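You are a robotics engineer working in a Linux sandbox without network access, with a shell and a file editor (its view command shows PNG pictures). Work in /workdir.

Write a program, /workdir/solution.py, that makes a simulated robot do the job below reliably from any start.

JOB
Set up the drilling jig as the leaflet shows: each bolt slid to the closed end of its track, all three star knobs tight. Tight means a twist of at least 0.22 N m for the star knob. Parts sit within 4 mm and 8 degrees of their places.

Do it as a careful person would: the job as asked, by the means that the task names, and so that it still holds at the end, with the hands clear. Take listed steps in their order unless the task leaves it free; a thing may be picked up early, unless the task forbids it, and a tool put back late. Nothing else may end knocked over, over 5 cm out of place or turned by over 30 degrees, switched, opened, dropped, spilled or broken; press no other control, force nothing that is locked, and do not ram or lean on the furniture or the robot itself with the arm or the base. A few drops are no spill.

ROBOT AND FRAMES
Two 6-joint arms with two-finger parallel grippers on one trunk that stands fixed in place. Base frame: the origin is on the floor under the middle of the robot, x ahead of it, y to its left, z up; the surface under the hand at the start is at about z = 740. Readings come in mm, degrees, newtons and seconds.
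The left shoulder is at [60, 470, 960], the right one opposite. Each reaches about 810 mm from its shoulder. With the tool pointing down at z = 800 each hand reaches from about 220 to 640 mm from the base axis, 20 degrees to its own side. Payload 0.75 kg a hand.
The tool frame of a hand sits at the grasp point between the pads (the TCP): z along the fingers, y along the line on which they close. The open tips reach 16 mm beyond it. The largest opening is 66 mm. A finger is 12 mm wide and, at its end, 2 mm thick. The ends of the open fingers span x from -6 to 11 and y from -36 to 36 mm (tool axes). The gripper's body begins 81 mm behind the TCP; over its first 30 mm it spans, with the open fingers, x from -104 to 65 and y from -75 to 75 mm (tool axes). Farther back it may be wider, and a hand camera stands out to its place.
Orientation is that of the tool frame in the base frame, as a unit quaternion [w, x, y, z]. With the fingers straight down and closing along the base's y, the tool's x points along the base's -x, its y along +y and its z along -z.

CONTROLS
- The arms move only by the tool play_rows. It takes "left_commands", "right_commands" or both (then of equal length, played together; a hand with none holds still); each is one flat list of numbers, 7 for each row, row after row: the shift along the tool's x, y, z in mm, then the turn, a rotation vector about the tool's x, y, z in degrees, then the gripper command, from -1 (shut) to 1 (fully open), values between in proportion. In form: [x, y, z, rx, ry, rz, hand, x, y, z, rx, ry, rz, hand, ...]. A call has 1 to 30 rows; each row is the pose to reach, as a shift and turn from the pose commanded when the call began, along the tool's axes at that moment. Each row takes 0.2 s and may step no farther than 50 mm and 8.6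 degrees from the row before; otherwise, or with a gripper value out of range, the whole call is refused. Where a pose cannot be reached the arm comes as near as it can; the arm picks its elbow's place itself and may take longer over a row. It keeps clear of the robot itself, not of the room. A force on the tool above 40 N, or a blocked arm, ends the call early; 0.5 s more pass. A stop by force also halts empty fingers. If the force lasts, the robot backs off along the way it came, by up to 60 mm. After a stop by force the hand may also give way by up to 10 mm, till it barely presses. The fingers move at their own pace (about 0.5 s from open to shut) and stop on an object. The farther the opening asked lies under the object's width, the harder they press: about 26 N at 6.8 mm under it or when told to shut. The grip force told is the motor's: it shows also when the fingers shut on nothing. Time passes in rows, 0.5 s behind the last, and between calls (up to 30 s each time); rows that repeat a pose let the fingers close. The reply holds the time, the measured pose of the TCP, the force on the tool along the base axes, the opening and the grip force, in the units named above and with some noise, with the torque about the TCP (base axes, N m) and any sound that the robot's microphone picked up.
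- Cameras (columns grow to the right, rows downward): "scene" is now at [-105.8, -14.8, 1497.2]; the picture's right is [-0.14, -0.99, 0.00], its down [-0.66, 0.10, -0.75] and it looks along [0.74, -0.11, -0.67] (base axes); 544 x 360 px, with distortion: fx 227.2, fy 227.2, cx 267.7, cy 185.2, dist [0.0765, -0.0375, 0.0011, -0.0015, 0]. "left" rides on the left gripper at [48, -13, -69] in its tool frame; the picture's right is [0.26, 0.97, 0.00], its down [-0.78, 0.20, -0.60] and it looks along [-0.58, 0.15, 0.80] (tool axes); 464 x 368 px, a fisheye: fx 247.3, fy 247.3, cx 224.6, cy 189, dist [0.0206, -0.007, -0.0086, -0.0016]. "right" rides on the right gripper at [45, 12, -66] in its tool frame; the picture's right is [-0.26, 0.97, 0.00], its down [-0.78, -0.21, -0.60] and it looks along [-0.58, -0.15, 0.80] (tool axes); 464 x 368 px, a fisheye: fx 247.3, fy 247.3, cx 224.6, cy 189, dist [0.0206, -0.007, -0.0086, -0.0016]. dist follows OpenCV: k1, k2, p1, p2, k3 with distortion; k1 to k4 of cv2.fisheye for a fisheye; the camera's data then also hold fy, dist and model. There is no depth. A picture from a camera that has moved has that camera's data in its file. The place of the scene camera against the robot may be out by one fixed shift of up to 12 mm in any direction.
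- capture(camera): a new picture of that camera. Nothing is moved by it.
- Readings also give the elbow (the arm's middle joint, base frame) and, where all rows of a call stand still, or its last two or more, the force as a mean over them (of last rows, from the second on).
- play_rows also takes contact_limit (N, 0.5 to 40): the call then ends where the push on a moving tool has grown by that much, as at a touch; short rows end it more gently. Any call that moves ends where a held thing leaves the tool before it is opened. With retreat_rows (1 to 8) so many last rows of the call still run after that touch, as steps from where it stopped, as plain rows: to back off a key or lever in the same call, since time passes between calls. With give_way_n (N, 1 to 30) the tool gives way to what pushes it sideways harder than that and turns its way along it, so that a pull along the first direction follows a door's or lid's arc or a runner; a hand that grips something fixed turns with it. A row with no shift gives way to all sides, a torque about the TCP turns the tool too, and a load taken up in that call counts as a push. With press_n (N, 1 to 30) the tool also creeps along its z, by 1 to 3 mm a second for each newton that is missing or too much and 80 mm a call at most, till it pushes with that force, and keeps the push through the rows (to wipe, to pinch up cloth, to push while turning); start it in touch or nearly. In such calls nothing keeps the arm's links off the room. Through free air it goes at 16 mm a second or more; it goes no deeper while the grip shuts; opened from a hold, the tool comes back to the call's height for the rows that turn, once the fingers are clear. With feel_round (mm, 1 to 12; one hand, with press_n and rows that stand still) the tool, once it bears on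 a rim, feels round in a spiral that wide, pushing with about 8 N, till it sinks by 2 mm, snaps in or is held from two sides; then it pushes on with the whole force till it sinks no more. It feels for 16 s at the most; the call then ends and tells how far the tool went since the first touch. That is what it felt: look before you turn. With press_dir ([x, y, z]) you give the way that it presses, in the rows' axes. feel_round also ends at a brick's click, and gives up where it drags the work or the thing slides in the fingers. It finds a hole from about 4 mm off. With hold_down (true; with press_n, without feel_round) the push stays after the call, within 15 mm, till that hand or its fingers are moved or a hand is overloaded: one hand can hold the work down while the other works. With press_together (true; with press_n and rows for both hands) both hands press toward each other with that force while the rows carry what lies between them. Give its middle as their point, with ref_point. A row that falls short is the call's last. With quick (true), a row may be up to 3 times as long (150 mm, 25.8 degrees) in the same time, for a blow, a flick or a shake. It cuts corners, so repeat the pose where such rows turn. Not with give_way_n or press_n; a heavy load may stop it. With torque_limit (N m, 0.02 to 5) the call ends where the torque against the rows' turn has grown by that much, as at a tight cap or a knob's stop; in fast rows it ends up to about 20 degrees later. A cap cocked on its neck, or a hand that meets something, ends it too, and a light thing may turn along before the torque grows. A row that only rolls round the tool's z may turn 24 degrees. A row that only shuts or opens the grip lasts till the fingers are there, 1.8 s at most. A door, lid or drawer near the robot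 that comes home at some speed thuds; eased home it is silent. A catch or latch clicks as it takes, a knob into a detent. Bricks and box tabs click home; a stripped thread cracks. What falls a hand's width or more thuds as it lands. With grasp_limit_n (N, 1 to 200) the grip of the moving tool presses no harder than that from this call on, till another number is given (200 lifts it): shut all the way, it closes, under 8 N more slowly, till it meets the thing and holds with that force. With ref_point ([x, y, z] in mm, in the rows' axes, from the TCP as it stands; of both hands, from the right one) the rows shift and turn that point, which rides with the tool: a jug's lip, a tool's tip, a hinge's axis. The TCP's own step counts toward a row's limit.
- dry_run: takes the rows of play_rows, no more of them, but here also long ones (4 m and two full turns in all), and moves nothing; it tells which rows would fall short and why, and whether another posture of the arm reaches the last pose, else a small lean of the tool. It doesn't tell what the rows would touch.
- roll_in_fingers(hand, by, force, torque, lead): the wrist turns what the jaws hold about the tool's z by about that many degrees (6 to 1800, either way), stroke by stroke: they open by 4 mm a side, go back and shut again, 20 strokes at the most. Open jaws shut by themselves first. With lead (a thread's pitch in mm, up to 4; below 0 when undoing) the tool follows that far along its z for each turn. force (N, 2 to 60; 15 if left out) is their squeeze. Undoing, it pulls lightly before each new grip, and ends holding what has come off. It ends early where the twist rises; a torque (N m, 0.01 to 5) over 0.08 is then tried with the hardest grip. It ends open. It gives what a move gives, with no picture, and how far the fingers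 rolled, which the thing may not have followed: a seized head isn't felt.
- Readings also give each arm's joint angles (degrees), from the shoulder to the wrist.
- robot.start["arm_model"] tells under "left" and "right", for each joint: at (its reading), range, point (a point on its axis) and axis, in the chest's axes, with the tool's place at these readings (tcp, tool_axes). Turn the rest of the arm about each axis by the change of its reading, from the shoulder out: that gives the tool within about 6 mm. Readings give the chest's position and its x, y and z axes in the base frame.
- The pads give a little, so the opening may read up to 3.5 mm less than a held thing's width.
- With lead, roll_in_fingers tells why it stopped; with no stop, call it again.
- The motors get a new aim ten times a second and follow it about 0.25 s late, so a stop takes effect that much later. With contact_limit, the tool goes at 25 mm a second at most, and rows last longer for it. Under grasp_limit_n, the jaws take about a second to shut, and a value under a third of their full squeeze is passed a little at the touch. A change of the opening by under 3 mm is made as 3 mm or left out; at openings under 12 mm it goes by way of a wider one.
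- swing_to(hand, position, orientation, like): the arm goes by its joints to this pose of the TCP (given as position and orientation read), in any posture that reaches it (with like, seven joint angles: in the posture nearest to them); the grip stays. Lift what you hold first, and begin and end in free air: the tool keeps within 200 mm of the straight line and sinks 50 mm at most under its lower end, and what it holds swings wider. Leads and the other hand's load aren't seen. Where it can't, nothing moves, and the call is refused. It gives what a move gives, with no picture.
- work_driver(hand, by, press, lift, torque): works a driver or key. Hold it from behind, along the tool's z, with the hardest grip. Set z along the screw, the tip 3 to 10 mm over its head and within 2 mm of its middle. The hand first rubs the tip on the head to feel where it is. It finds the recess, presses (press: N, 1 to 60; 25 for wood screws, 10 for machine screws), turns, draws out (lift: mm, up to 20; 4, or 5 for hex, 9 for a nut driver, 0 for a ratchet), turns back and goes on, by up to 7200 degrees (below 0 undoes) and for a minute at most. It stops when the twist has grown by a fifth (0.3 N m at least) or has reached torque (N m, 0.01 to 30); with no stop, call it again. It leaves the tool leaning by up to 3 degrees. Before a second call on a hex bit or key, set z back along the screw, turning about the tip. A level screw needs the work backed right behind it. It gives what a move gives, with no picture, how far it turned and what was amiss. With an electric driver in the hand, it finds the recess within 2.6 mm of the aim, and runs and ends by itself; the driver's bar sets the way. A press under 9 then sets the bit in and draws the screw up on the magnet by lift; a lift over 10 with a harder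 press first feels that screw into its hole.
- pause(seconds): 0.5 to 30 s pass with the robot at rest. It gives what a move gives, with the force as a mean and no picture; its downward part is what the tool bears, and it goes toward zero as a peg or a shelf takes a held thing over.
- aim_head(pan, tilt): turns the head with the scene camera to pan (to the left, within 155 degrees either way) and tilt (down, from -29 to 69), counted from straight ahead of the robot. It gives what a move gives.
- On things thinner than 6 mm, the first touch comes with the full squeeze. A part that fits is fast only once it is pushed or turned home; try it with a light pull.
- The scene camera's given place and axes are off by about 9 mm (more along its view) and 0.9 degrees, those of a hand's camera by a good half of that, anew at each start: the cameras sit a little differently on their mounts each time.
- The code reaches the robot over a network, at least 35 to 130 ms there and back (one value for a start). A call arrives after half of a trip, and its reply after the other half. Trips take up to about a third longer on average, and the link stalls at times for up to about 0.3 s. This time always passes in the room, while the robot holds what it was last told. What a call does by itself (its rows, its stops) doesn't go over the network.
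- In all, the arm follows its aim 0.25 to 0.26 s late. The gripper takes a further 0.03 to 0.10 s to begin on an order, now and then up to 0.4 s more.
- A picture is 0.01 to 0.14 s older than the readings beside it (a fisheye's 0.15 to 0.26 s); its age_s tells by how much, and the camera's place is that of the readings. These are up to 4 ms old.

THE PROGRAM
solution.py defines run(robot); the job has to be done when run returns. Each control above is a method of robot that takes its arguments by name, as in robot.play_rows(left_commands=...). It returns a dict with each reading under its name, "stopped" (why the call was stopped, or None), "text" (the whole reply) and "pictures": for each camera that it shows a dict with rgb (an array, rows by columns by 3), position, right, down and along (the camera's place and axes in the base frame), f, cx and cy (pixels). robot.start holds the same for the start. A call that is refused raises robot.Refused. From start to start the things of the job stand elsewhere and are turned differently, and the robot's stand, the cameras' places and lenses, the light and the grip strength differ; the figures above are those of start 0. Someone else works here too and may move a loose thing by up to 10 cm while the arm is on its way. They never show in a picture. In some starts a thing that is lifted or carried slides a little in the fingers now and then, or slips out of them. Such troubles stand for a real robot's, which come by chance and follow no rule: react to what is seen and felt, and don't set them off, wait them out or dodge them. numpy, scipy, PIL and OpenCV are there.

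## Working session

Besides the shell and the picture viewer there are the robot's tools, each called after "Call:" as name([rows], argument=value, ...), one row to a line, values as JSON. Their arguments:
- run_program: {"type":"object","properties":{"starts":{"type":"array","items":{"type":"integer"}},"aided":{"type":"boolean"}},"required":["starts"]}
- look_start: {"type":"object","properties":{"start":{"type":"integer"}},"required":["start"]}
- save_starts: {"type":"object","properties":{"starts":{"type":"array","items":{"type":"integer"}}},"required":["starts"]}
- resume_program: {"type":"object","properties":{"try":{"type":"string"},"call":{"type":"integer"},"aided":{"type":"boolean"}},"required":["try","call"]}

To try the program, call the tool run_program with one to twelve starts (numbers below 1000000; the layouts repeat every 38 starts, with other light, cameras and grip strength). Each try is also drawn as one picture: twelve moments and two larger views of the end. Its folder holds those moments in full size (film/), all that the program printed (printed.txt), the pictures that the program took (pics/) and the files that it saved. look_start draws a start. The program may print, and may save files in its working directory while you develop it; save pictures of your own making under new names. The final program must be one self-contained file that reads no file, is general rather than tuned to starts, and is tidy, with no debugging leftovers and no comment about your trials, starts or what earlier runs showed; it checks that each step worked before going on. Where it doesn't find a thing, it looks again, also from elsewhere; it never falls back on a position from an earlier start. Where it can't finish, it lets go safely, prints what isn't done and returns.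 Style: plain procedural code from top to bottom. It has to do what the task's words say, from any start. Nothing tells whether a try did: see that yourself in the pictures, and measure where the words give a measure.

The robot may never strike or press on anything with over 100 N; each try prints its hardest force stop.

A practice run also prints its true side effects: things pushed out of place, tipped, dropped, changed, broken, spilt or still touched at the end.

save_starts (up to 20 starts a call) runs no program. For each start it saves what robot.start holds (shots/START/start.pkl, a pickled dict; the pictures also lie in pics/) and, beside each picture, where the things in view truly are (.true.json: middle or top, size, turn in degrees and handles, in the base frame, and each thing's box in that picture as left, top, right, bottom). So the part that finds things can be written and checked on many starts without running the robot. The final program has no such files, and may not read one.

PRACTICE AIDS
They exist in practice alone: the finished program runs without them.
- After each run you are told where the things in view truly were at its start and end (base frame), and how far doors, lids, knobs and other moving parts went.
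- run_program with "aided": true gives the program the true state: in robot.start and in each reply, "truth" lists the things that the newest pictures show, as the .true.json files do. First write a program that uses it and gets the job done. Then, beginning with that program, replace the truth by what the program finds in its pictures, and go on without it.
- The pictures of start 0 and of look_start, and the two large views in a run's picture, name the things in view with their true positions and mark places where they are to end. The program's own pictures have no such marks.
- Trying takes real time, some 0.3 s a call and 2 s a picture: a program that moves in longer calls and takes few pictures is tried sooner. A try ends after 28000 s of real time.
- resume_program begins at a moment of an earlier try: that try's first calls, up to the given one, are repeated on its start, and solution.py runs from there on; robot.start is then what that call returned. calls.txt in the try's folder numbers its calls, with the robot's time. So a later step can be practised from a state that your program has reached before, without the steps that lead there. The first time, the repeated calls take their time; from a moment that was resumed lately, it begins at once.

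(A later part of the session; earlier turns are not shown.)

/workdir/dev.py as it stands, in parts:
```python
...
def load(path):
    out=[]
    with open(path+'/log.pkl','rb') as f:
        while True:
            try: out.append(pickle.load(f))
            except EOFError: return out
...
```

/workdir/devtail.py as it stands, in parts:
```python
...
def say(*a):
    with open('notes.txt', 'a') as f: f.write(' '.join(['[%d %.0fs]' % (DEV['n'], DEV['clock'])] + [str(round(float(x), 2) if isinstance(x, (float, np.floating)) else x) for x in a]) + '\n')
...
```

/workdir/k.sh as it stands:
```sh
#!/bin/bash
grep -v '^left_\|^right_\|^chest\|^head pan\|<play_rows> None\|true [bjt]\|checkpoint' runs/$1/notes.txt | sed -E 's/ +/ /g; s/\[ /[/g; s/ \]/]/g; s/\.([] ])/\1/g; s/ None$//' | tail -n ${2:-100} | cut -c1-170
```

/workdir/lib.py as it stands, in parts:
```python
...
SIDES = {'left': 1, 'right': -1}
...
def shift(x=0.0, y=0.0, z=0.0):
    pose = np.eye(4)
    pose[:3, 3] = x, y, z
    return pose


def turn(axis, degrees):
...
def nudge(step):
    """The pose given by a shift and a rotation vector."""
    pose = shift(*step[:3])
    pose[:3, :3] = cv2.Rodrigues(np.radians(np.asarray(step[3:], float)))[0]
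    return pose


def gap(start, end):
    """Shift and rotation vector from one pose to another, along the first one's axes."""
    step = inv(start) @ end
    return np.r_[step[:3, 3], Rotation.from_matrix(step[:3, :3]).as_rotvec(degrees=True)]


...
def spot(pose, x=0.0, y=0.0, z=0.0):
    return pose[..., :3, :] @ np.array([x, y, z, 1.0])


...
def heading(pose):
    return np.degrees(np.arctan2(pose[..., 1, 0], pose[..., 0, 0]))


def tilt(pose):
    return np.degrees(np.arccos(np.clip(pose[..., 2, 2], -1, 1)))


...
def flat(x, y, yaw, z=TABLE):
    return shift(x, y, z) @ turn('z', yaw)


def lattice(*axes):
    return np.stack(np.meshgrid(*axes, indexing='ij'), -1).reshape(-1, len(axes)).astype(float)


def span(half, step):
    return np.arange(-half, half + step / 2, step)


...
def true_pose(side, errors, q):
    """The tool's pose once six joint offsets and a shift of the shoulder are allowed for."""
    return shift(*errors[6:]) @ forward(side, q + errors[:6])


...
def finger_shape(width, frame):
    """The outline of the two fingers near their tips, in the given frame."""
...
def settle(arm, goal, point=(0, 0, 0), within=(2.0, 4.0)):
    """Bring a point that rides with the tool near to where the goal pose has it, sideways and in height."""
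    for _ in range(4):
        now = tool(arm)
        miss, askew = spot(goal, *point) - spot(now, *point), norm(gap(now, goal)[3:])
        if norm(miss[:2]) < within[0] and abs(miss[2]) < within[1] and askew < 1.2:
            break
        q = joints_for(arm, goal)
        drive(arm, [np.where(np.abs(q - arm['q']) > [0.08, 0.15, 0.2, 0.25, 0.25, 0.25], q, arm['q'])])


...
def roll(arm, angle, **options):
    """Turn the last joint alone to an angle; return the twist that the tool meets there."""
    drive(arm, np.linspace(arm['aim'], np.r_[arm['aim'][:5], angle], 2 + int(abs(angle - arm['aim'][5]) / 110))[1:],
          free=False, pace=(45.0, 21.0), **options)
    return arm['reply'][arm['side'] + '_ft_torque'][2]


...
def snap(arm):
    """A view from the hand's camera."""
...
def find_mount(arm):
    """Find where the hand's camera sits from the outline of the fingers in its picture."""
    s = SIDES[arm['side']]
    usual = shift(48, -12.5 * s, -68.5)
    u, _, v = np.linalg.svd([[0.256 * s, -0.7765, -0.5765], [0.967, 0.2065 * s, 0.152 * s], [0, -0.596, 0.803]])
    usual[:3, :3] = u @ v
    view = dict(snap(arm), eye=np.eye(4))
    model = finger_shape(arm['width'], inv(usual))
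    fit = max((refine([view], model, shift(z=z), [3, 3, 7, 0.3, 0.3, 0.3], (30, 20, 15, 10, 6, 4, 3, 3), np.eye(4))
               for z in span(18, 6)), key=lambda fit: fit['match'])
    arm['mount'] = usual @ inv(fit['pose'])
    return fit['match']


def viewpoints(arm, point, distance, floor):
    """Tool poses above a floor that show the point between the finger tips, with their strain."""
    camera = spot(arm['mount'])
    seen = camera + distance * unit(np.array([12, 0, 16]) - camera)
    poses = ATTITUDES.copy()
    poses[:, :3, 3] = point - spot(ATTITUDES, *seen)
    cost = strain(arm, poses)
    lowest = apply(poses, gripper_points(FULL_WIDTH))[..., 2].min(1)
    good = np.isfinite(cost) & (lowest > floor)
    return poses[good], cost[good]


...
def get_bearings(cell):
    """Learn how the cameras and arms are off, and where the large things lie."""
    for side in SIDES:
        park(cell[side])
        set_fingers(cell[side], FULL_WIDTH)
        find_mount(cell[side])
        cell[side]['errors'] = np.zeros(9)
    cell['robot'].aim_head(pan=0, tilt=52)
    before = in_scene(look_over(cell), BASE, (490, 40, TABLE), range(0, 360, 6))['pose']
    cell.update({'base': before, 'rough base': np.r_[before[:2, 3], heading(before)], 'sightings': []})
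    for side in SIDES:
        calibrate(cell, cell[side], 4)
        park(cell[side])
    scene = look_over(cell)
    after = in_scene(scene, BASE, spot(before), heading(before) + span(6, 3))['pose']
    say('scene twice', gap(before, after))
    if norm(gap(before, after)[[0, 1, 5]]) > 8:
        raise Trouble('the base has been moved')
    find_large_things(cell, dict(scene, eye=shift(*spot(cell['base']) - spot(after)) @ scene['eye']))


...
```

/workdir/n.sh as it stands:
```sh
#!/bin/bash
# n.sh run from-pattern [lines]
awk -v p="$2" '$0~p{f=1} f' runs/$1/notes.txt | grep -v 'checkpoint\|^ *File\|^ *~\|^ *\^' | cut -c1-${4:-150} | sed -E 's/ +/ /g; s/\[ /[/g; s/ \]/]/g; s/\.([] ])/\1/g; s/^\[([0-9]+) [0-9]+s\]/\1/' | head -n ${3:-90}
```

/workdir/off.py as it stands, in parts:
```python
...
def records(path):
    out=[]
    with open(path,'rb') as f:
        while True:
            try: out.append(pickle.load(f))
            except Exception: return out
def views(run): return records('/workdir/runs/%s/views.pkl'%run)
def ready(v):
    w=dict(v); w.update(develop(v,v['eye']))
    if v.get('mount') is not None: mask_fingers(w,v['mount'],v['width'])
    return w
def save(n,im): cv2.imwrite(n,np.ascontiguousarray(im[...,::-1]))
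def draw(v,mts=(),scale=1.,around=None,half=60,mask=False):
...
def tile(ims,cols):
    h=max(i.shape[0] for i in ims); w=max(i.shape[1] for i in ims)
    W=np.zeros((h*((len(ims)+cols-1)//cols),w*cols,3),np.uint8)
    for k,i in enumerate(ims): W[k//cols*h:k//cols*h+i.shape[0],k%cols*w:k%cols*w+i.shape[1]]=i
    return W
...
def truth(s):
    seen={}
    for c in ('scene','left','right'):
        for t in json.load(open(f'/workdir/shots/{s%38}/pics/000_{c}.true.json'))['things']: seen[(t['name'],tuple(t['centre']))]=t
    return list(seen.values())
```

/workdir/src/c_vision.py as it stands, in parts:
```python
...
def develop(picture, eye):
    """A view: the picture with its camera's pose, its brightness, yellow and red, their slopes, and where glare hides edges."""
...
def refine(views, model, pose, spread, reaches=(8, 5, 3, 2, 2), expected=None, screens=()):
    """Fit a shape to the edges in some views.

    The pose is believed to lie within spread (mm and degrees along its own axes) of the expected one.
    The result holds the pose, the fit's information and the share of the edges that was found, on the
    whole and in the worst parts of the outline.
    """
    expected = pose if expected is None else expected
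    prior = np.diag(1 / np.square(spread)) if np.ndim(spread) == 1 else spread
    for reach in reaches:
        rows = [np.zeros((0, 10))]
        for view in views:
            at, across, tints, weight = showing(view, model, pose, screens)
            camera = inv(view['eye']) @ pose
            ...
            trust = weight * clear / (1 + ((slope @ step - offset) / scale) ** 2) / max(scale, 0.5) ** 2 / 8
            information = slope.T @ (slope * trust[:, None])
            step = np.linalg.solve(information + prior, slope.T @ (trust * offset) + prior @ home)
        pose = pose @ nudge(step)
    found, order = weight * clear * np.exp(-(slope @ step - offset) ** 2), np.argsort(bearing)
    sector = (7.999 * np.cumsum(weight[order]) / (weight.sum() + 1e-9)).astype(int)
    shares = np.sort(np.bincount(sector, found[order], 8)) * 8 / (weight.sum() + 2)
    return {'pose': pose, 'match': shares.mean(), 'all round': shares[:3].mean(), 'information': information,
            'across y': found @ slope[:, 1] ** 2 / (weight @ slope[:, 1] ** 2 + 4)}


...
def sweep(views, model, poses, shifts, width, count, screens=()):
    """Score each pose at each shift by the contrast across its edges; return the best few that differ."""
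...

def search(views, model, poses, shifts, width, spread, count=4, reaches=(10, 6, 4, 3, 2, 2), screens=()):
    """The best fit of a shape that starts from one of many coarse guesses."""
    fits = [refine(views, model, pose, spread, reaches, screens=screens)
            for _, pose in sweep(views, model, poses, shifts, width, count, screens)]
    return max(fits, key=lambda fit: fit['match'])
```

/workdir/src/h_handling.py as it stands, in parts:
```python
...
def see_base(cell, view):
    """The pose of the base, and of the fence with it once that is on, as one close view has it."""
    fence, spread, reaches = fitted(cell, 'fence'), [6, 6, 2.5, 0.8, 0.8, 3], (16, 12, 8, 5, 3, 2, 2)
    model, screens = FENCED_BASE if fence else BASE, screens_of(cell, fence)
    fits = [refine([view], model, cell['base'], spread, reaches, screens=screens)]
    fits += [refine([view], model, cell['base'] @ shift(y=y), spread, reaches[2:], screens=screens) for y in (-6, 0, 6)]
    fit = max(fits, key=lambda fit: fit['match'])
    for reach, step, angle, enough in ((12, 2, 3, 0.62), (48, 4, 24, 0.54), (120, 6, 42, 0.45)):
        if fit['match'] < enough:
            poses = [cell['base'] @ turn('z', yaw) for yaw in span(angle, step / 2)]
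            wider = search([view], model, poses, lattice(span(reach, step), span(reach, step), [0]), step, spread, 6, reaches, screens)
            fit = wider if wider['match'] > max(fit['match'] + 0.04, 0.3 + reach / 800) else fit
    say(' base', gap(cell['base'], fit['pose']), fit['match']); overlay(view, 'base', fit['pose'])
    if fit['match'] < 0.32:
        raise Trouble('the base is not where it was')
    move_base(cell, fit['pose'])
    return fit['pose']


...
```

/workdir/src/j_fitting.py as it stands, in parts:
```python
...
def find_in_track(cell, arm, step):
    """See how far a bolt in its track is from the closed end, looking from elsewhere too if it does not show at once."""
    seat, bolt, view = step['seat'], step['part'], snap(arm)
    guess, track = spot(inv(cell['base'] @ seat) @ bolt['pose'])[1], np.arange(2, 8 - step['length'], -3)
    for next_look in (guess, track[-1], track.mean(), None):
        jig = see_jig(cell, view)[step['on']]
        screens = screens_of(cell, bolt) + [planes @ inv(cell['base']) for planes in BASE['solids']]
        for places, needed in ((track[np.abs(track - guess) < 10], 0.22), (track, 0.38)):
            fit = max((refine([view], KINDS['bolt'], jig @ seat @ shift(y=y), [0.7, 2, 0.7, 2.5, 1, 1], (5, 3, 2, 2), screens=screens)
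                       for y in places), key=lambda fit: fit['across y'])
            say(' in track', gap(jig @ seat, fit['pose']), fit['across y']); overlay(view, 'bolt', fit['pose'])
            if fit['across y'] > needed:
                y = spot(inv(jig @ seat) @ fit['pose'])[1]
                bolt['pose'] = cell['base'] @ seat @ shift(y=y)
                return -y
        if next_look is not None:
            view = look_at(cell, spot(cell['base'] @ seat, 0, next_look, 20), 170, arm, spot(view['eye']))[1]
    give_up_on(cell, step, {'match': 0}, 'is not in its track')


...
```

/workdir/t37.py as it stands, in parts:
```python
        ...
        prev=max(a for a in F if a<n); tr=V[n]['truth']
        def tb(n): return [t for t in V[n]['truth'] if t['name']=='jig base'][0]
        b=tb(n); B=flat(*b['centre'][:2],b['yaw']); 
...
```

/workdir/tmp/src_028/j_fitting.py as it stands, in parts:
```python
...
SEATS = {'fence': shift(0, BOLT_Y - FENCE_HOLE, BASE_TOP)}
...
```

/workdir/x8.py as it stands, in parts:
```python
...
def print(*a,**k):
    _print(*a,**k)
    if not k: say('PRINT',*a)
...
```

View /workdir/tmp/a.png

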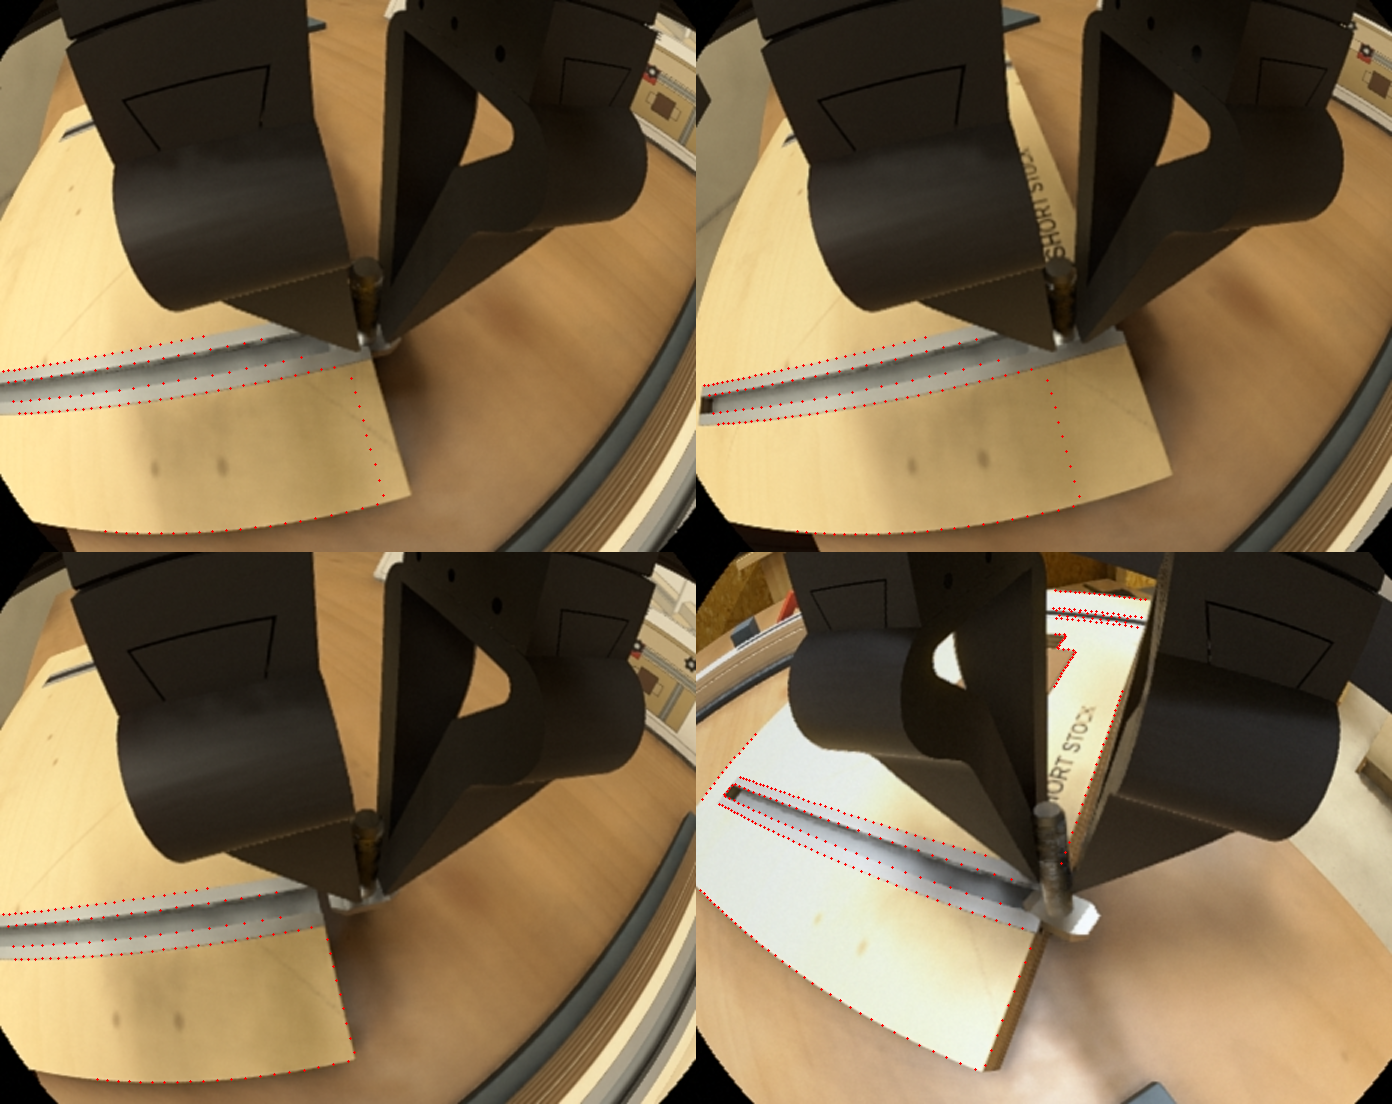

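```bash
cd /workdir && python - <<'E'
p='src/c_vision.py'; s=open(p).read()
s=s.replace("""            'across y': found @ slope[:, 1] ** 2 / (weight @ slope[:, 1] ** 2 + 4)}""","""            'across': found @ slope[:, :2] ** 2 / (weight @ slope[:, :2] ** 2 + 4)}""")
s=s.replace("""whole and in the worst parts of the outline.""","""whole, in the worst parts of the outline, and of the edges across its x and y.""")
s=s.replace("""def search(views, model, poses, shifts, width, spread, count=4, reaches=(10, 6, 4, 3, 2, 2), screens=()):
    \"\"\"The best fit of a shape that starts from one of many coarse guesses.\"\"\"
    fits = [refine(views, model, pose, spread, reaches, screens=screens)
            for _, pose in sweep(views, model, poses, shifts, width, count, screens)]
    return max(fits, key=lambda fit: fit['match'])
""","""def merit(fit):
    \"\"\"How good a fit is; one that has slid along its long edges counts less.\"\"\"
    return 0.75 * fit['match'] + 0.25 * fit['across'].min()


def search(views, model, poses, shifts, width, spread, count=4, reaches=(10, 6, 4, 3, 2, 2), screens=()):
    \"\"\"The best fit of a shape that starts from one of many coarse guesses.\"\"\"
    return max((refine(views, model, pose, spread, reaches, screens=screens)
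                for _, pose in sweep(views, model, poses, shifts, width, count, screens)), key=merit)
""")
open(p,'w').write(s)
p='src/j_fitting.py'; s=open(p).read()
s=s.replace("fit['across y']","fit['across'][1]")
open(p,'w').write(s)
p='src/h_handling.py'; s=open(p).read()
a=s.index("    fits = [refine([view], model, cell['base'], spread, reaches, screens=screens)]"); b=s.index("    say(' base'")
s=s[:a]+"""    fit = refine([view], model, cell['base'], spread, reaches, screens=screens)
    for x, y in ((0, 0), (0, -6), (0, 6), (-6, 0), (6, 0)):
        nearby = refine([view], model, cell['base'] @ shift(x, y), spread, reaches[2:], screens=screens)
        fit = nearby if merit(nearby) > merit(fit) + 0.02 * bool(x or y) else fit
    for reach, step, angle, enough in ((12, 2, 3, 0.62), (48, 4, 24, 0.52), (120, 6, 42, 0.42)):
        if merit(fit) < enough:
            poses = [cell['base'] @ turn('z', yaw) for yaw in span(angle, step / 2)]
            wider = search([view], model, poses, lattice(span(reach, step), span(reach, step), [0]), step, spread, 6, reaches, screens)
            fit = wider if merit(wider) > max(merit(fit) + 0.04, 0.3) + reach / 1200 else fit
"""+s[b:]
s=s.replace("say(' base', gap(cell['base'], fit['pose']), fit['match'])","say(' base', gap(cell['base'], fit['pose']), fit['match'], 10 * fit['across'])")
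open(p,'w').write(s)
E
python build.py; cat > t38.py <<'E'
from off import *
import re,lib
for run in sys.argv[1:]:
    V={v['n']:v for v in views(run)}; F=records(f'runs/{run}/fits.pkl')
    old={int(m[1]):(np.array(m[2].split(),float),float(m[3])) for m in re.finditer(r'\[(\d+) \d+s\]  base \[(.*?)\] ([\d.]+)',open(f'runs/{run}/notes.txt').read())}
    first=min([a for a,k,T in F if k=='fence' and T[2,3]>758 and tilt(T)<3 and T[2,3]<775 and a in old and any(b==a and c=='base' for b,c,_ in F) and not re.search(r'\[%d \d+s\]  load fence'%a,open(f'runs/{run}/notes.txt').read())]+[9999])
    out=[]; got={}; lib.say=lambda *a: got.update(a=a); low=[]
    for a,k,T in [f for f in F if f[1]=='base'][:85]:
        prior=T@inv(nudge(old[a][0])); prior=flat(*prior[:2,3],heading(prior))
        cell={'base':prior,'parts':[{'kind':'fence','state':'fitted','pose':prior@SEATS['fence']}] if a>=first else []}
        try: P=see_base(cell,ready(V[a]))
        except Trouble: out.append('%d:LOST'%a); continue
        d=gap(T,P); low.append(.75*got['a'][2]+.025*got['a'][3].min())
        if norm(d[:2])>1.8: out.append('%d:old%s new%s m%.2f%s'%(a,old[a][0][:2],gap(prior,P)[:2],got['a'][2],got['a'][3]))
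    print(run,np.percentile(low,[0,10,50])*10,*out,flush=True)
E
(python t38.py 032_start{6,0,1,2,3} > tmp/o1 2>&1 & python t38.py 032_start{5,7,8,9,10,11} > tmp/o2 2>&1; wait; cat tmp/o1 tmp/o2)
```

```text
032_start6 [3.5 3.9 7.5] 163:old[-0.3  6.2] new[-0.2 -0.8] m0.83[9.  5.6] 167:old[0.3 6. ] new[ 0.3 -6.7] m0.83[8.9 7.8] 187:old[  0.3 -11.1] new[  0.5 -26.4] m0.87[8.6 8.5] 289:old[-8.4 -5.6] new[-6.6 13.4] m0.84[8.4 4.6] 477:LOST
032_start0 [4.1 5.7 6.8]
032_start1 [3.8 4.2 6.3]
032_start2 [3.9 5.1 6.7]
032_start3 [3.3 4.7 6.5] 282:LOST
032_start5 [3.6 4.9 7.2] 489:old[ 0.9 -2.3] new[ 1.  -0.4] m0.48[6.7 3.6]
032_start7 [4.5 5.2 6.6]
032_start8 [4.1 4.9 6. ]
032_start9 [3.8 5.2 6.7]
032_start10 [3.2 4.5 5.6] 696:LOST
032_start11 [4.3 4.8 6.9]
```

```bash
cd /workdir && python - <<'E'
from off import *
for s in (0,1,2,3,5,7,8,9,10,11):
    run='032_start%d'%s; last=None; out=[]
    for v in views(run):
        for t in v['truth'] or []:
            if t['name']=='jig base':
                k=(*map(int,t['centre']),int(t['yaw']),t['tilt'])
                if last is None or norm(np.subtract(k,last))>6 or k[2]!=last[2] or k[4]!=last[4]: out.append('%d:%d,%d,%d y%d t%d'%(v['n'],*k)); last=k
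    cell=pickle.load(open(sorted(glob.glob(f'runs/{run}/ck_*.pkl'))[0],'rb'))[1]
    print(s,'edge',cell['edge'],' | '.join(out[:14]))
print([t for t in truth(0)][0].keys(), set(t['name'] for t in truth(0)))
E
```

```text
0 edge 288.0 2:531,-34,753 y87 t0 | 69:436,-20,753 y77 t0 | 84:405,-23,753 y86 t0 | 217:416,-24,753 y93 t0 | 491:410,-25,753 y92 t0 | 695:403,-24,753 y90 t0 | 738:399,-29,753 y88 t0
1 edge 297.0 2:555,80,753 y-90 t0 | 66:425,93,753 y-107 t0 | 92:414,95,753 y-112 t0 | 245:421,92,753 y-113 t0 | 427:394,125,753 y-111 t0 | 495:388,128,753 y-113 t0
2 edge 339.0 2:548,-3,753 y35 t0 | 70:417,-17,753 y95 t0 | 325:415,-15,753 y94 t1 | 395:408,-18,752 y92 t1 | 410:401,-19,752 y90 t1 | 468:395,-21,752 y88 t1 | 518:389,-18,752 y90 t1 | 754:383,-22,752 y89 t1
3 edge 246.0 2:418,74,753 y83 t0 | 69:372,67,753 y84 t0 | 368:365,71,753 y84 t0 | 392:360,75,753 y82 t0 | 476:353,76,753 y83 t0
5 edge 303.0 2:514,125,753 y-177 t0 | 68:382,96,753 y-137 t0 | 161:391,89,753 y-140 t0 | 182:402,82,753 y-145 t0 | 243:408,78,753 y-147 t0 | 249:413,74,753 y-150 t0 | 289:420,70,753 y-153 t0 | 336:425,66,753 y-155 t0 | 473:367,60,753 y-117 t0 | 574:365,67,753 y-119 t0 | 744:397,95,753 y-123 t0
7 edge 285.0 2:555,80,753 y-90 t0 | 70:416,86,753 y-108 t0 | 406:402,73,753 y-106 t0
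8 edge 336.0 2:555,72,753 y-176 t0 | 71:417,57,753 y-116 t0 | 376:423,58,753 y-115 t0 | 487:418,55,753 y-118 t0 | 781:410,54,753 y-118 t0
9 edge 294.0 2:452,-85,753 y-92 t0 | 84:402,-23,753 y-91 t0 | 182:408,-23,753 y-93 t0 | 445:409,-17,753 y-93 t0
10 edge 294.0 2:511,-37,753 y180 t0 | 74:376,-44,752 y-171 t1 | 222:380,-49,752 y-170 t1 | 228:384,-53,752 y-167 t1 | 283:384,-53,752 y-167 t0 | 571:385,-57,752 y-167 t1 | 575:385,-57,752 y-167 t0 | 788:390,-53,752 y-167 t0 | 817:387,-46,752 y-170 t0 | 827:385,-31,752 y176 t1 | 837:388,-23,752 y168 t1 | 848:389,-16,752 y164 t1
11 edge 300.0 2:485,-57,753 y124 t0 | 81:409,-65,753 y103 t0 | 243:421,-63,753 y110 t0 | 424:413,-68,753 y108 t0 | 486:411,-61,753 y104 t0 | 511:407,-53,753 y103 t0 | 741:401,-56,753 y100 t0
dict_keys(['name', 'centre', 'size', 'yaw', 'tilt', 'foot_top_z', 'box']) {'track bolt', 'fence stop', 'jig base', 'knob board', 'backing insert', 'star knob', 'jig fence', 'fence board'}
```

```bash
cd /workdir && ./n.sh 032_start4 '^.' 75 170 | grep -v '^left_\|^right_\|^chest\|^head'; ./k.sh 032_start9 30
```

```text
28 scene twice [-64.6 -24.2 -0.1 -0 0 0.6]
28 PRINT Trouble: the base has been moved
54 scene twice [-0 -0.1 -0 -0 0 0]
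66 parts fe 0.49 kn 0.70 kn 0.62 kn 0.58 bo 0.39 bo 0.34 bo 0.30
79 parts fe 0.49 kn 0.70 kn 0.62 kn 0.58 bo 0.39 bo 0.34 bo 0.30
93 parts fe 0.49 kn 0.70 kn 0.62 kn 0.58 bo 0.39 bo 0.34 bo 0.30
93 place cost 17.48 staying 24.17
93 drag [491 38.6 740] -6.25 -> [427 -1.4 740] -66.25
95 base [-25.8 -8 -17.5 0.3 0.5 -0] 0.86
95 dragged to [464.4 33.4 740] -6.26
95 place cost 17.08 staying 24.1
95 drag [464.4 33.4 740] -6.26 -> [427 -6.6 740] -66.26
97 base [0.8 -0.4 -11.7 0.8 -0.3 -0.6] 0.58
110 base [-1.7 20.4 -7.9 1 0.9 6.3] 0.81
123 parts fe 0.49 kn 0.70 kn 0.62 kn 0.58 bo 0.39 bo 0.34 bo 0.30
136 parts fe 0.49 kn 0.70 kn 0.62 kn 0.58 bo 0.39 bo 0.34 bo 0.30
150 parts fe 0.49 kn 0.70 kn 0.62 kn 0.58 bo 0.39 bo 0.34 bo 0.30
150 dragged to [438.1 9.4 740] -57.96
150 place cost 11.57 staying 15.25
150 drag [438.1 9.4 740] -57.96 -> [427 9.4 740] -87.96
152 base [-17 -15.6 -12.2 0.3 1.1 0.3] 0.79
152 dragged to [415.8 15.5 740] -57.68
152 place cost 11.74 staying 15.21
152 STEP the insert
152 PRINT Trouble: no insert can be brought to its place
157 base [17.1 12.4 -4.3 0.4 -0.1 0.3] 0.83
169 parts fe 0.49 kn 0.70 kn 0.62 kn 0.58 bo 0.39 bo 0.34 bo 0.30
182 parts fe 0.49 kn 0.70 kn 0.62 kn 0.58 bo 0.39 bo 0.34 bo 0.30
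196 parts fe 0.49 kn 0.70 kn 0.62 kn 0.58 bo 0.39 bo 0.34 bo 0.30
196 place cost 11.58 staying 15.09
196 drag [435.4 7.6 740] -57.38 -> [427 7.6 740] -87.38
198 base [-17.4 -12.6 -12.1 0.2 1 -0.3] 0.79
198 dragged to [415.4 15.5 740] -57.66
198 place cost 11.74 staying 15.21
198 drag [415.4 15.5 740] -57.66 -> [427 -4.5 740] -87.66
202 base [8 12.8 -2.7 0.2 -0.4 0.2] 0.79
202 dragged to [430.5 15.7 740] -57.45
202 place cost 11.66 staying 15.12
202 drag [430.5 15.7 740] -57.45 -> [427 15.7 740] -97.45
205 base [-8 -12.5 -12.5 0.2 1.1 -0.2] 0.8
205 dragged to [415.6 15.7 740] -57.64
205 place cost 11.73 staying 15.22
205 STEP the insert
205 PRINT Trouble: no insert can be brought to its place
210 base [17.5 12.4 -4.3 0.4 -0.1 0.2] 0.83
222 parts fe 0.49 kn 0.70 kn 0.62 kn 0.58 bo 0.39 bo 0.34 bo 0.30
235 parts fe 0.49 kn 0.70 kn 0.62 kn 0.58 bo 0.39 bo 0.34 bo 0.30
249 parts fe 0.49 kn 0.70 kn 0.62 kn 0.58 bo 0.39 bo 0.34 bo 0.30
249 place cost 11.58 staying 15.1
249 drag [435.5 7.6 740] -57.41 -> [427 7.6 740] -87.41
251 base [-17.6 -12.2 -11.7 0.2 1 -0.3] 0.79
251 dragged to [415.7 15.8 740] -57.68
251 place cost 11.72 staying 15.22
251 drag [415.7 15.8 740] -57.68 -> [427 -4.2 740] -87.68
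254 base [8.1 12.2 -2.7 0.3 -0.4 0.2] 0.76
264 base [7.5 3.4 -4.9 0.5 -0.1 0.2] 0.8
276 parts fe 0.49 kn 0.70 kn 0.62 kn 0.58 bo 0.39 bo 0.34 bo 0.30
289 parts fe 0.49 kn 0.70 kn 0.62 kn 0.58 bo 0.39 bo 0.34 bo 0.30
303 parts fe 0.49 kn 0.70 kn 0.62 kn 0.58 bo 0.39 bo 0.34 bo 0.30
303 dragged to [437.3 11 740] -57.28
303 place cost 12.07 staying 15.08
303 drag [437.3 11 740] -57.28 -> [427 11 740] -87.28
305 base [-16.8 -12.6 -12 0.3 1.1 -0.3] 0.8
305 dragged to [417.6 18.3 740] -57.58
305 place cost 11.54 staying 15.29
305 STEP the insert
305 PRINT Trouble: no insert can be brought to its place
310 base [17.6 12.7 -4.3 0.5 -0.1 0.3] 0.82
322 parts fe 0.49 kn 0.70 kn 0.62 kn 0.58 bo 0.39 bo 0.34 bo 0.30
335 parts fe 0.49 kn 0.70 kn 0.62 kn 0.58 bo 0.39 bo 0.34 bo 0.30 in 0.46
349 parts fe 0.49 kn 0.70 kn 0.62 kn 0.58 bo 0.39 bo 0.34 bo 0.30 in 0.46
349 place cost 11.93 staying 15.12
349 drag [437.8 10.3 740] -57.31 -> [427 10.3 740] -87.31
351 base [-17.8 -12.2 -11.8 0.3 1 -0.3] 0.79
351 dragged to [417.9 18.7 740] -57.57
[772 1413s] push 0 0.58 12.16
[776 1427s] base [0.1 1.7 0.1 -0.2 -0.3 0.1] 0.56
[776 1427s] fence [0.1 0.2 0 0.2 -0.1 0.7] 0.59
[776 1427s] in track [0 -0.2 -0 -0.7 0.1 0] 0.52
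[776 1427s] true insert [20 -42 20] -90 0; fence [0 47 42] 1 0; bolt [-100 66 39] 174 0; bolt [100 68 39] -6 0; bolt [-39 21 70] 90 0; knob [-100 66 62] -159 0; knob [100
[776 1427s] STEP the stop
[776 1427s] PRINT Trouble: no stop can be brought to its place
[780 1442s] LATE [0.1 2.6 -3.2 1.5 1.1 -0.8] [0.1 -1.1 1.5 -0.3 -1 0.8] 42
[782 1446s] base [-0.2 -1.4 -0.1 -0.1 -0.6 -0.1] 0.77
[782 1446s] fence [0.1 -0.1 0 0 -0.1 0.5] 0.77
[782 1446s] STEP the third bolt
[782 1446s] push 0 0.58 12.16
[786 1460s] base [0.7 1.4 0.1 -0.2 -0.1 0.1] 0.62
[786 1460s] fence [0.5 0.2 0.1 0.2 -0.1 0.6] 0.66
[786 1460s] in track [0.2 1.1 -0 0.2 0.2 -0] 0.39
[786 1460s] true insert [20 -42 20] -90 0; fence [0 47 42] 1 0; bolt [-100 66 39] 174 0; bolt [100 68 39] -6 0; bolt [-39 21 70] 90 0; knob [-100 66 62] -159 0; knob [100
[786 1460s] STEP the stop
[786 1460s] PRINT Trouble: no stop can be brought to its place
[792 1477s] base [-0.5 -1.5 -0.1 -0.1 -0.6 -0.1] 0.77
[792 1477s] fence [0.2 -0.1 0 0 -0 0.4] 0.77
[792 1477s] STEP the third bolt
[792 1477s] push 0 0.58 12.16
[796 1491s] base [-0.2 1.2 -0.1 -0.2 -0.3 0.1] 0.58
[796 1491s] fence [0.1 0.2 0 0.1 -0.1 0.7] 0.61
[796 1491s] in track [-0 -0.1 -0 -0.8 0 -0] 0.49
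[796 1491s] true insert [20 -42 20] -90 0; fence [0 47 42] 1 0; bolt [-100 66 39] 174 0; bolt [100 68 39] -6 0; bolt [-39 21 70] 90 0; knob [-100 66 62] -159 0; knob [100
[796 1491s] STEP the stop
[796 1491s] PRINT Trouble: no stop can be brought to its place
[800 1506s] PRINT Not done: the stop, the third knob
[800 1506s] cpu 99.94
```

```bash
cd /workdir && python - <<'E'
from off import *
run='032_start4'; V=views(run); ims=[]
cell=pickle.load(open(sorted(glob.glob(f'runs/{run}/ck_*.pkl'))[0],'rb'))[1]
for s in SIDES: print(s,cell[s]['errors'],spot(cell[s]['mount']))
print(cell['rough base'])
for side,q,seen,w in cell['sightings']:
    T=true_pose(side,cell[side]['errors'],q)@seen; T0=true_pose(side,np.zeros(9),q)@seen
    print(side,q,spot(T),round(heading(T),1),round(tilt(T),1),'| raw',spot(T0),round(heading(T0),1),round(tilt(T0),1))
for v in V:
    if v['n']<=56:
        print(v['n'],v['side'],[(t['centre'],t['yaw']) for t in v['truth'] if t['name']=='jig base'])
        if v['n']>28: ims.append(draw(v,[],0.75))
save('tmp/a.png',tile(ims,4))
E
```

```text
left [ 0.2  1.4 -1.3  2.8  1.8  2.6  0.1  2.7  5.1] [ 49.  -12.6 -68.9]
right [ 0.7  1.7 -1.  -3.3 -0.5  1.4 -2.9 -4.3  6.2] [ 38.7  11.3 -63.8]
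[460.1  23.   -7. ]
left [-48.9  27.2  83.9  -2.5  55.   -2.9] [493.1  38.8 738.1] -6.1 0.5 | raw [485.7  24.6 740.7] -2.7 3.5
left [ -61.1   22.6  119.2   91.9   20.5 -120.6] [489.9  40.2 740.9] -6.2 0.4 | raw [475.8  41.1 730.4] -3.5 4.4
left [-20.6  31.9 101.5 -66.2  45.8 111.7] [491.1  37.2 740.5] -6.0 0.1 | raw [503.9  32.8 746.2] -1.2 1.9
left [-70.9  53.1  55.3  41.2  83.6 -23.3] [490.7  37.9 739.4] -6.5 0.7 | raw [478.5  25.5 728.7] -5.1 3.8
right [51.4 37.8 62.5  1.8 65.4  5.8] [495.1  38.8 734.2] -6.4 1.1 | raw [486.4  47.5 737.9] -6.4 3.6
right [ 63.   27.8 105.6 -70.7  22.6  82.3] [487.5  39.7 742.2] -5.8 0.7 | raw [494.   30.2 741.2] -8.1 2.0
right [  27.3   36.3   88.6   62.6   47.5 -103. ] [487.7  39.8 740.9] -7.2 0.7 | raw [497.2  48.4 758.9] -8.6 3.1
right [ 73.5  53.   53.3 -45.4  67.  105.6] [491.5  20.6 739.1] -5.9 0.3 | raw [486.4  16.5 730.9] -6.9 3.1
2 left [([547.0, 44.0, 753.0], -8.0)]
4 right [([547.0, 44.0, 753.0], -8.0)]
6 scene [([547.0, 44.0, 753.0], -8.0)]
8 left [([479.0, 29.0, 753.0], -7.0)]
11 left [([479.0, 29.0, 753.0], -7.0)]
14 left [([479.0, 29.0, 753.0], -7.0)]
16 left [([479.0, 29.0, 753.0], -7.0)]
19 right [([479.0, 29.0, 753.0], -7.0)]
21 right [([479.0, 29.0, 753.0], -7.0)]
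23 right [([479.0, 29.0, 753.0], -7.0)]
25 right [([479.0, 29.0, 753.0], -7.0)]
28 scene [([479.0, 29.0, 753.0], -7.0)]
29 left [([479.0, 29.0, 753.0], -7.0)]
30 right [([479.0, 29.0, 753.0], -7.0)]
32 scene [([479.0, 29.0, 753.0], -7.0)]
34 left [([479.0, 29.0, 753.0], -7.0)]
36 left [([479.0, 29.0, 753.0], -7.0)]
39 left [([479.0, 29.0, 753.0], -7.0)]
41 left [([479.0, 29.0, 753.0], -7.0)]
44 right [([479.0, 29.0, 753.0], -7.0)]
46 right [([479.0, 29.0, 753.0], -7.0)]
49 right [([479.0, 29.0, 753.0], -7.0)]
52 right [([479.0, 29.0, 753.0], -7.0)]
54 scene [([479.0, 29.0, 753.0], -7.0)]
56 left [([479.0, 29.0, 753.0], -7.0)]
```

View /workdir/tmp/a.png

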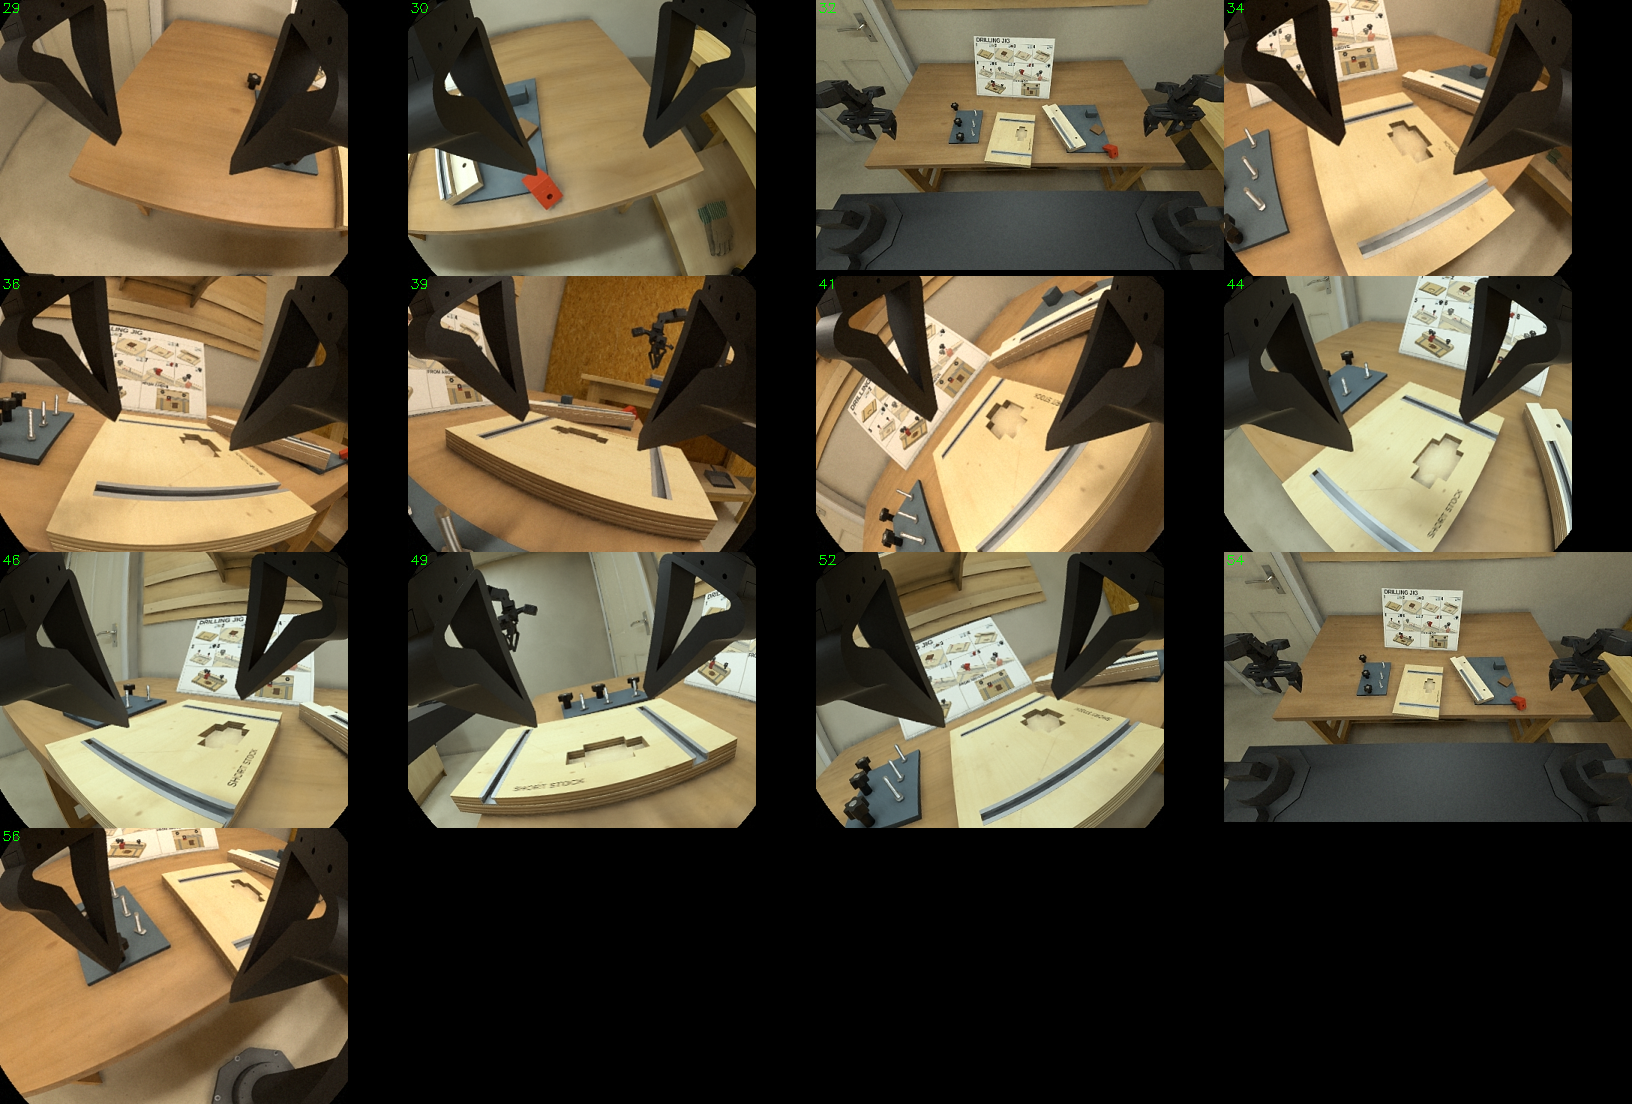

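```bash
cd /workdir && cat > t39.py <<'E'
from off import *
def mount(side,vs):
    s = SIDES[side]
    usual = shift(48, -12.5 * s, -68.5)
    u, _, v = np.linalg.svd([[0.256 * s, -0.7765, -0.5765], [0.967, 0.2065 * s, 0.152 * s], [0, -0.596, 0.803]])
    usual[:3, :3] = u @ v
    views_ = [dict(develop(v,np.eye(4))) for v in vs]
    model = finger_shape(np.mean([v['width'] for v in vs]), inv(usual))
    fit = max((refine(views_, model, shift(z=z), [3, 3, 7, 0.3, 0.3, 0.3], (30, 20, 15, 10, 6, 4, 3, 3), np.eye(4))
               for z in span(18, 6)), key=lambda fit: fit['match'])
    return '%s%.2f'%(spot(usual @ inv(fit['pose'])),fit['match'])
for run in sys.argv[1:]:
    V=views(run)
    for side in SIDES:
        vs=[v for v in V if v['side']==side and v['n']<60 and v['width']>65]
        print(run,side,*[mount(side,[v]) for v in vs[:6]],'| ALL',mount(side,vs[:5]))
E
python t39.py 032_start{4,0,1,2,5,6,9,10} | sed -E 's/ +/ /g; s/\[ /[/g; s/ \]/]/g'
```

```text
032_start4 left [53.6 -17.5 -72.1]0.93 [53.6 -17.5 -72.1]0.86 [53.7 -17.4 -72.4]0.74 [53.6 -17.5 -72.2]0.90 [53.7 -17.4 -72.1]0.77 [53.7 -17.5 -72.1]0.91 | ALL [53.4 -18. -72.1]0.88
032_start4 right [54. 17.4 -74.6]0.87 [54. 17.5 -74.4]0.85 [54. 17.5 -74.4]0.92 [54. 17.5 -74.5]0.85 [54. 17.5 -74.3]0.92 [54. 17.5 -74.6]0.89 | ALL [53.8 17.9 -74.5]0.91
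032_start0 left [45. -14. -70.7]0.90 [45.1 -14.2 -70.4]0.85 [45.1 -14. -70.5]0.90 [45. -14.1 -70.5]0.93 [45. -14.1 -70.4]0.93 [45. -14. -70.5]0.91 | ALL [45.1 -13.9 -70.5]0.91
032_start0 right [56. 18.2 -78.]0.95 [53.5 16. -72.7]0.69 [56.1 18.3 -77.9]0.93 [56.1 18.2 -78.1]0.94 [56.1 18.3 -78.]0.90 [53.5 16. -72.6]0.71 | ALL [56.1 18.1 -78.]0.94
032_start1 left [47.2 -13.6 -69.1]0.92 [47.2 -13.8 -68.9]0.91 [47.2 -13.8 -69.1]0.81 [47.3 -13.6 -69.2]0.80 [47.2 -13.7 -69.]0.79 [47.1 -13.7 -68.9]0.85 | ALL [47.3 -13.9 -68.8]0.86
032_start1 right [44. 15.7 -63.9]0.89 [44. 15.8 -63.8]0.88 [44. 15.7 -63.8]0.92 [44. 15.8 -63.9]0.80 [44. 15.7 -63.8]0.91 [43.9 15.7 -64.]0.92 | ALL [44. 15.6 -63.9]0.89
032_start2 left [53.9 -13. -69.2]0.91 [53.9 -13. -69.1]0.89 [54. -13. -69.2]0.88 [54. -12.9 -69.1]0.88 [54. -13. -69.2]0.88 [54. -13. -69.1]0.85 | ALL [54. -13.5 -68.9]0.94
032_start2 right [50.5 11. -75.3]0.92 [50.4 11.2 -75.2]0.89 [50.6 11.1 -75.1]0.93 [50.5 11.2 -75.2]0.91 [50.5 11.1 -75.3]0.89 [50.5 11.2 -75.3]0.93 | ALL [50.5 11.3 -75.1]0.92
032_start5 left [52.3 -11.4 -74.7]0.95 [52.3 -11.4 -74.6]0.90 [52.3 -11.4 -74.6]0.91 [52.3 -11.3 -74.7]0.93 [52.3 -11.4 -74.7]0.93 [52.3 -11.3 -74.7]0.88 | ALL [52.2 -11.6 -74.7]0.94
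032_start5 right [41.4 11.4 -69.3]0.89 [41.4 11.7 -69.2]0.85 [41.4 11.6 -69.2]0.81 [41.5 11.5 -69.4]0.88 [41.4 11.5 -69.1]0.94 [41.4 11.4 -69.3]0.91 | ALL [41.4 11.6 -69.3]0.88
032_start6 left [41.9 -12.8 -66.]0.88 [41.9 -12.8 -65.8]0.89 [41.9 -12.8 -65.8]0.91 [41.9 -12.8 -65.7]0.92 [41.9 -12.7 -66.1]0.74 [41.9 -12.7 -65.8]0.82 | ALL [42. -13. -65.6]0.90
032_start6 right [49. 15.1 -76.6]0.88 [48.9 15.2 -76.4]0.91 [49. 15.2 -76.5]0.89 [49. 15.2 -76.5]0.90 [49. 15.1 -76.3]0.90 [49. 15.1 -76.5]0.88 | ALL [49. 15.7 -76.2]0.93
032_start9 left [47.9 -11.3 -68.1]0.94 [47.9 -11.4 -68.]0.91 [47.9 -11.4 -68.]0.92 [47.9 -11.3 -68.1]0.78 [48. -11.3 -68.2]0.82 [47.9 -11.3 -68.]0.85 | ALL [47.8 -11.5 -68.2]0.89
032_start9 right [45.5 11.7 -69.4]0.93 [45.5 11.8 -69.4]0.93 [45.6 11.7 -69.4]0.88 [45.5 11.8 -69.4]0.90 [45.5 11.7 -69.4]0.87 [45.5 11.8 -69.4]0.91 | ALL [45.6 11.7 -69.3]0.92
032_start10 left [50.8 -9.5 -69.6]0.88 [50.7 -9.5 -69.5]0.77 [50.8 -9.5 -69.6]0.91 [50.8 -9.5 -69.5]0.85 [50.8 -9.5 -69.5]0.92 [50.8 -9.4 -69.5]0.92 | ALL [50.8 -10. -69.4]0.90
032_start10 right [49.8 15.5 -63.]0.89 [49.7 15.7 -62.7]0.92 [49.7 15.6 -62.8]0.89 [49.8 15.5 -62.7]0.87 [49.7 15.7 -62.9]0.83 [49.7 15.6 -62.8]0.92 | ALL [49.7 15.9 -62.6]0.89
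```

```bash
cd /workdir && python - <<'E'
p='src/e_calibration.py'; s=open(p).read()
a=s.index("    view = dict(snap(arm), eye=np.eye(4))"); b=s.index("def viewpoints")
s=s[:a]+"""    arm['mount'] = None
    view = dict(snap(arm), eye=np.eye(4))
    model = finger_shape(arm['width'], inv(usual))
    fit = max((refine([view], model, shift(*guess), [3, 3, 7, 0.3, 0.3, 0.3], (20, 15, 10, 6, 4, 3, 3), np.eye(4))
               for guess in lattice(span(4, 4), span(4, 4), span(15, 6))), key=lambda fit: fit['match'])
    arm['mount'] = usual @ inv(fit['pose'])
    return fit['match'] > 0.72


"""+s[b:]
open(p,'w').write(s)
p='src/z_run.py'; s=open(p).read()
s=s.replace("""        find_mount(cell[side])
""","""        for _ in range(4):
            if find_mount(cell[side]):
                break
            roll(cell[side], cell[side]['q'][5] + 30)
""")
open(p,'w').write(s)
E
python build.py; cat > t39.py <<'E'
from off import *
import lib
for run in sys.argv[1:]:
    V=views(run)
    for side in SIDES:
        vs=[v for v in V if v['side']==side and v['n']<60 and v['width']>65]; out=[]
        for v in vs[:6]:
            lib.snap=lambda arm: develop(v,None); arm={'side':side,'width':v['width']}
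            t=time.time(); ok=find_mount(arm); out.append(np.r_[spot(arm['mount']),ok])
        print(run,side,np.median(out,0),np.ptp(out,axis=0),round(time.time()-t,1))
E
python t39.py 032_start{4,0,1,2,3,5,6,7,8,9,10,11} | sed -E 's/ +/ /g; s/\[ /[/g; s/ \]/]/g'
```

```text
032_start4 left [53.6 -17.5 -72.1 1.] [0.1 0.1 0.3 0.] 0.4
032_start4 right [54. 17.5 -74.5 1.] [0.1 0.1 0.3 0.] 0.4
032_start0 left [45. -14. -70.5 1.] [0.1 0.2 0.3 0.] 0.4
032_start0 right [56. 18.3 -77.9 1.] [0.1 0.1 0.3 0.] 0.4
032_start1 left [47.2 -13.7 -69. 1.] [0.1 0.1 0.4 0.] 0.4
032_start1 right [44. 15.7 -63.9 1.] [0. 0.1 0.2 0.] 0.4
032_start2 left [54. -13. -69.2 1.] [0.1 0.1 0.1 0.] 0.4
032_start2 right [50.5 11.1 -75.2 1.] [0.1 0.2 0.2 0.] 0.4
032_start3 left [44.7 -9.6 -64.7 1.] [0.1 0.1 0.2 0.] 0.4
032_start3 right [44.9 13.5 -66.6 1.] [0.1 0.2 0.2 0.] 0.4
032_start5 left [52.3 -11.4 -74.7 1.] [0. 0.1 0.2 0.] 0.4
032_start5 right [41.4 11.5 -69.3 1.] [0.1 0.3 0.3 0.] 0.4
032_start6 left [41.9 -12.8 -65.8 1.] [0.1 0.1 0.3 0.] 0.4
032_start6 right [49. 15.2 -76.5 1.] [0.1 0.1 0.3 0.] 0.4
032_start7 left [43.4 -13.5 -68.3 1.] [0.1 0.1 0.1 0.] 0.4
032_start7 right [48.6 14.4 -71. 1.] [0. 0.1 0.2 0.] 0.4
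032_start8 left [60.5 -13. -75.4 1.] [0.1 0.1 0.4 0.] 0.5
032_start8 right [48.3 17.9 -66. 1.] [0.1 0.3 0.3 0.] 0.5
032_start9 left [47.9 -11.3 -68.1 1.] [0.2 0.1 0.2 0.] 0.5
032_start9 right [45.5 11.8 -69.4 1.] [0.1 0.1 0.1 0.] 0.5
032_start10 left [50.8 -9.5 -69.5 1.] [0.1 0.1 0.1 0.] 0.4
032_start10 right [49.7 15.6 -62.8 1.] [0.1 0.2 0.2 0.] 0.4
032_start11 left [46.5 -10.6 -64.6 1.] [0.1 0. 0.1 0.] 0.4
032_start11 right [51.7 11.2 -74. 1.] [0.1 0.1 0.2 0.] 0.5
```

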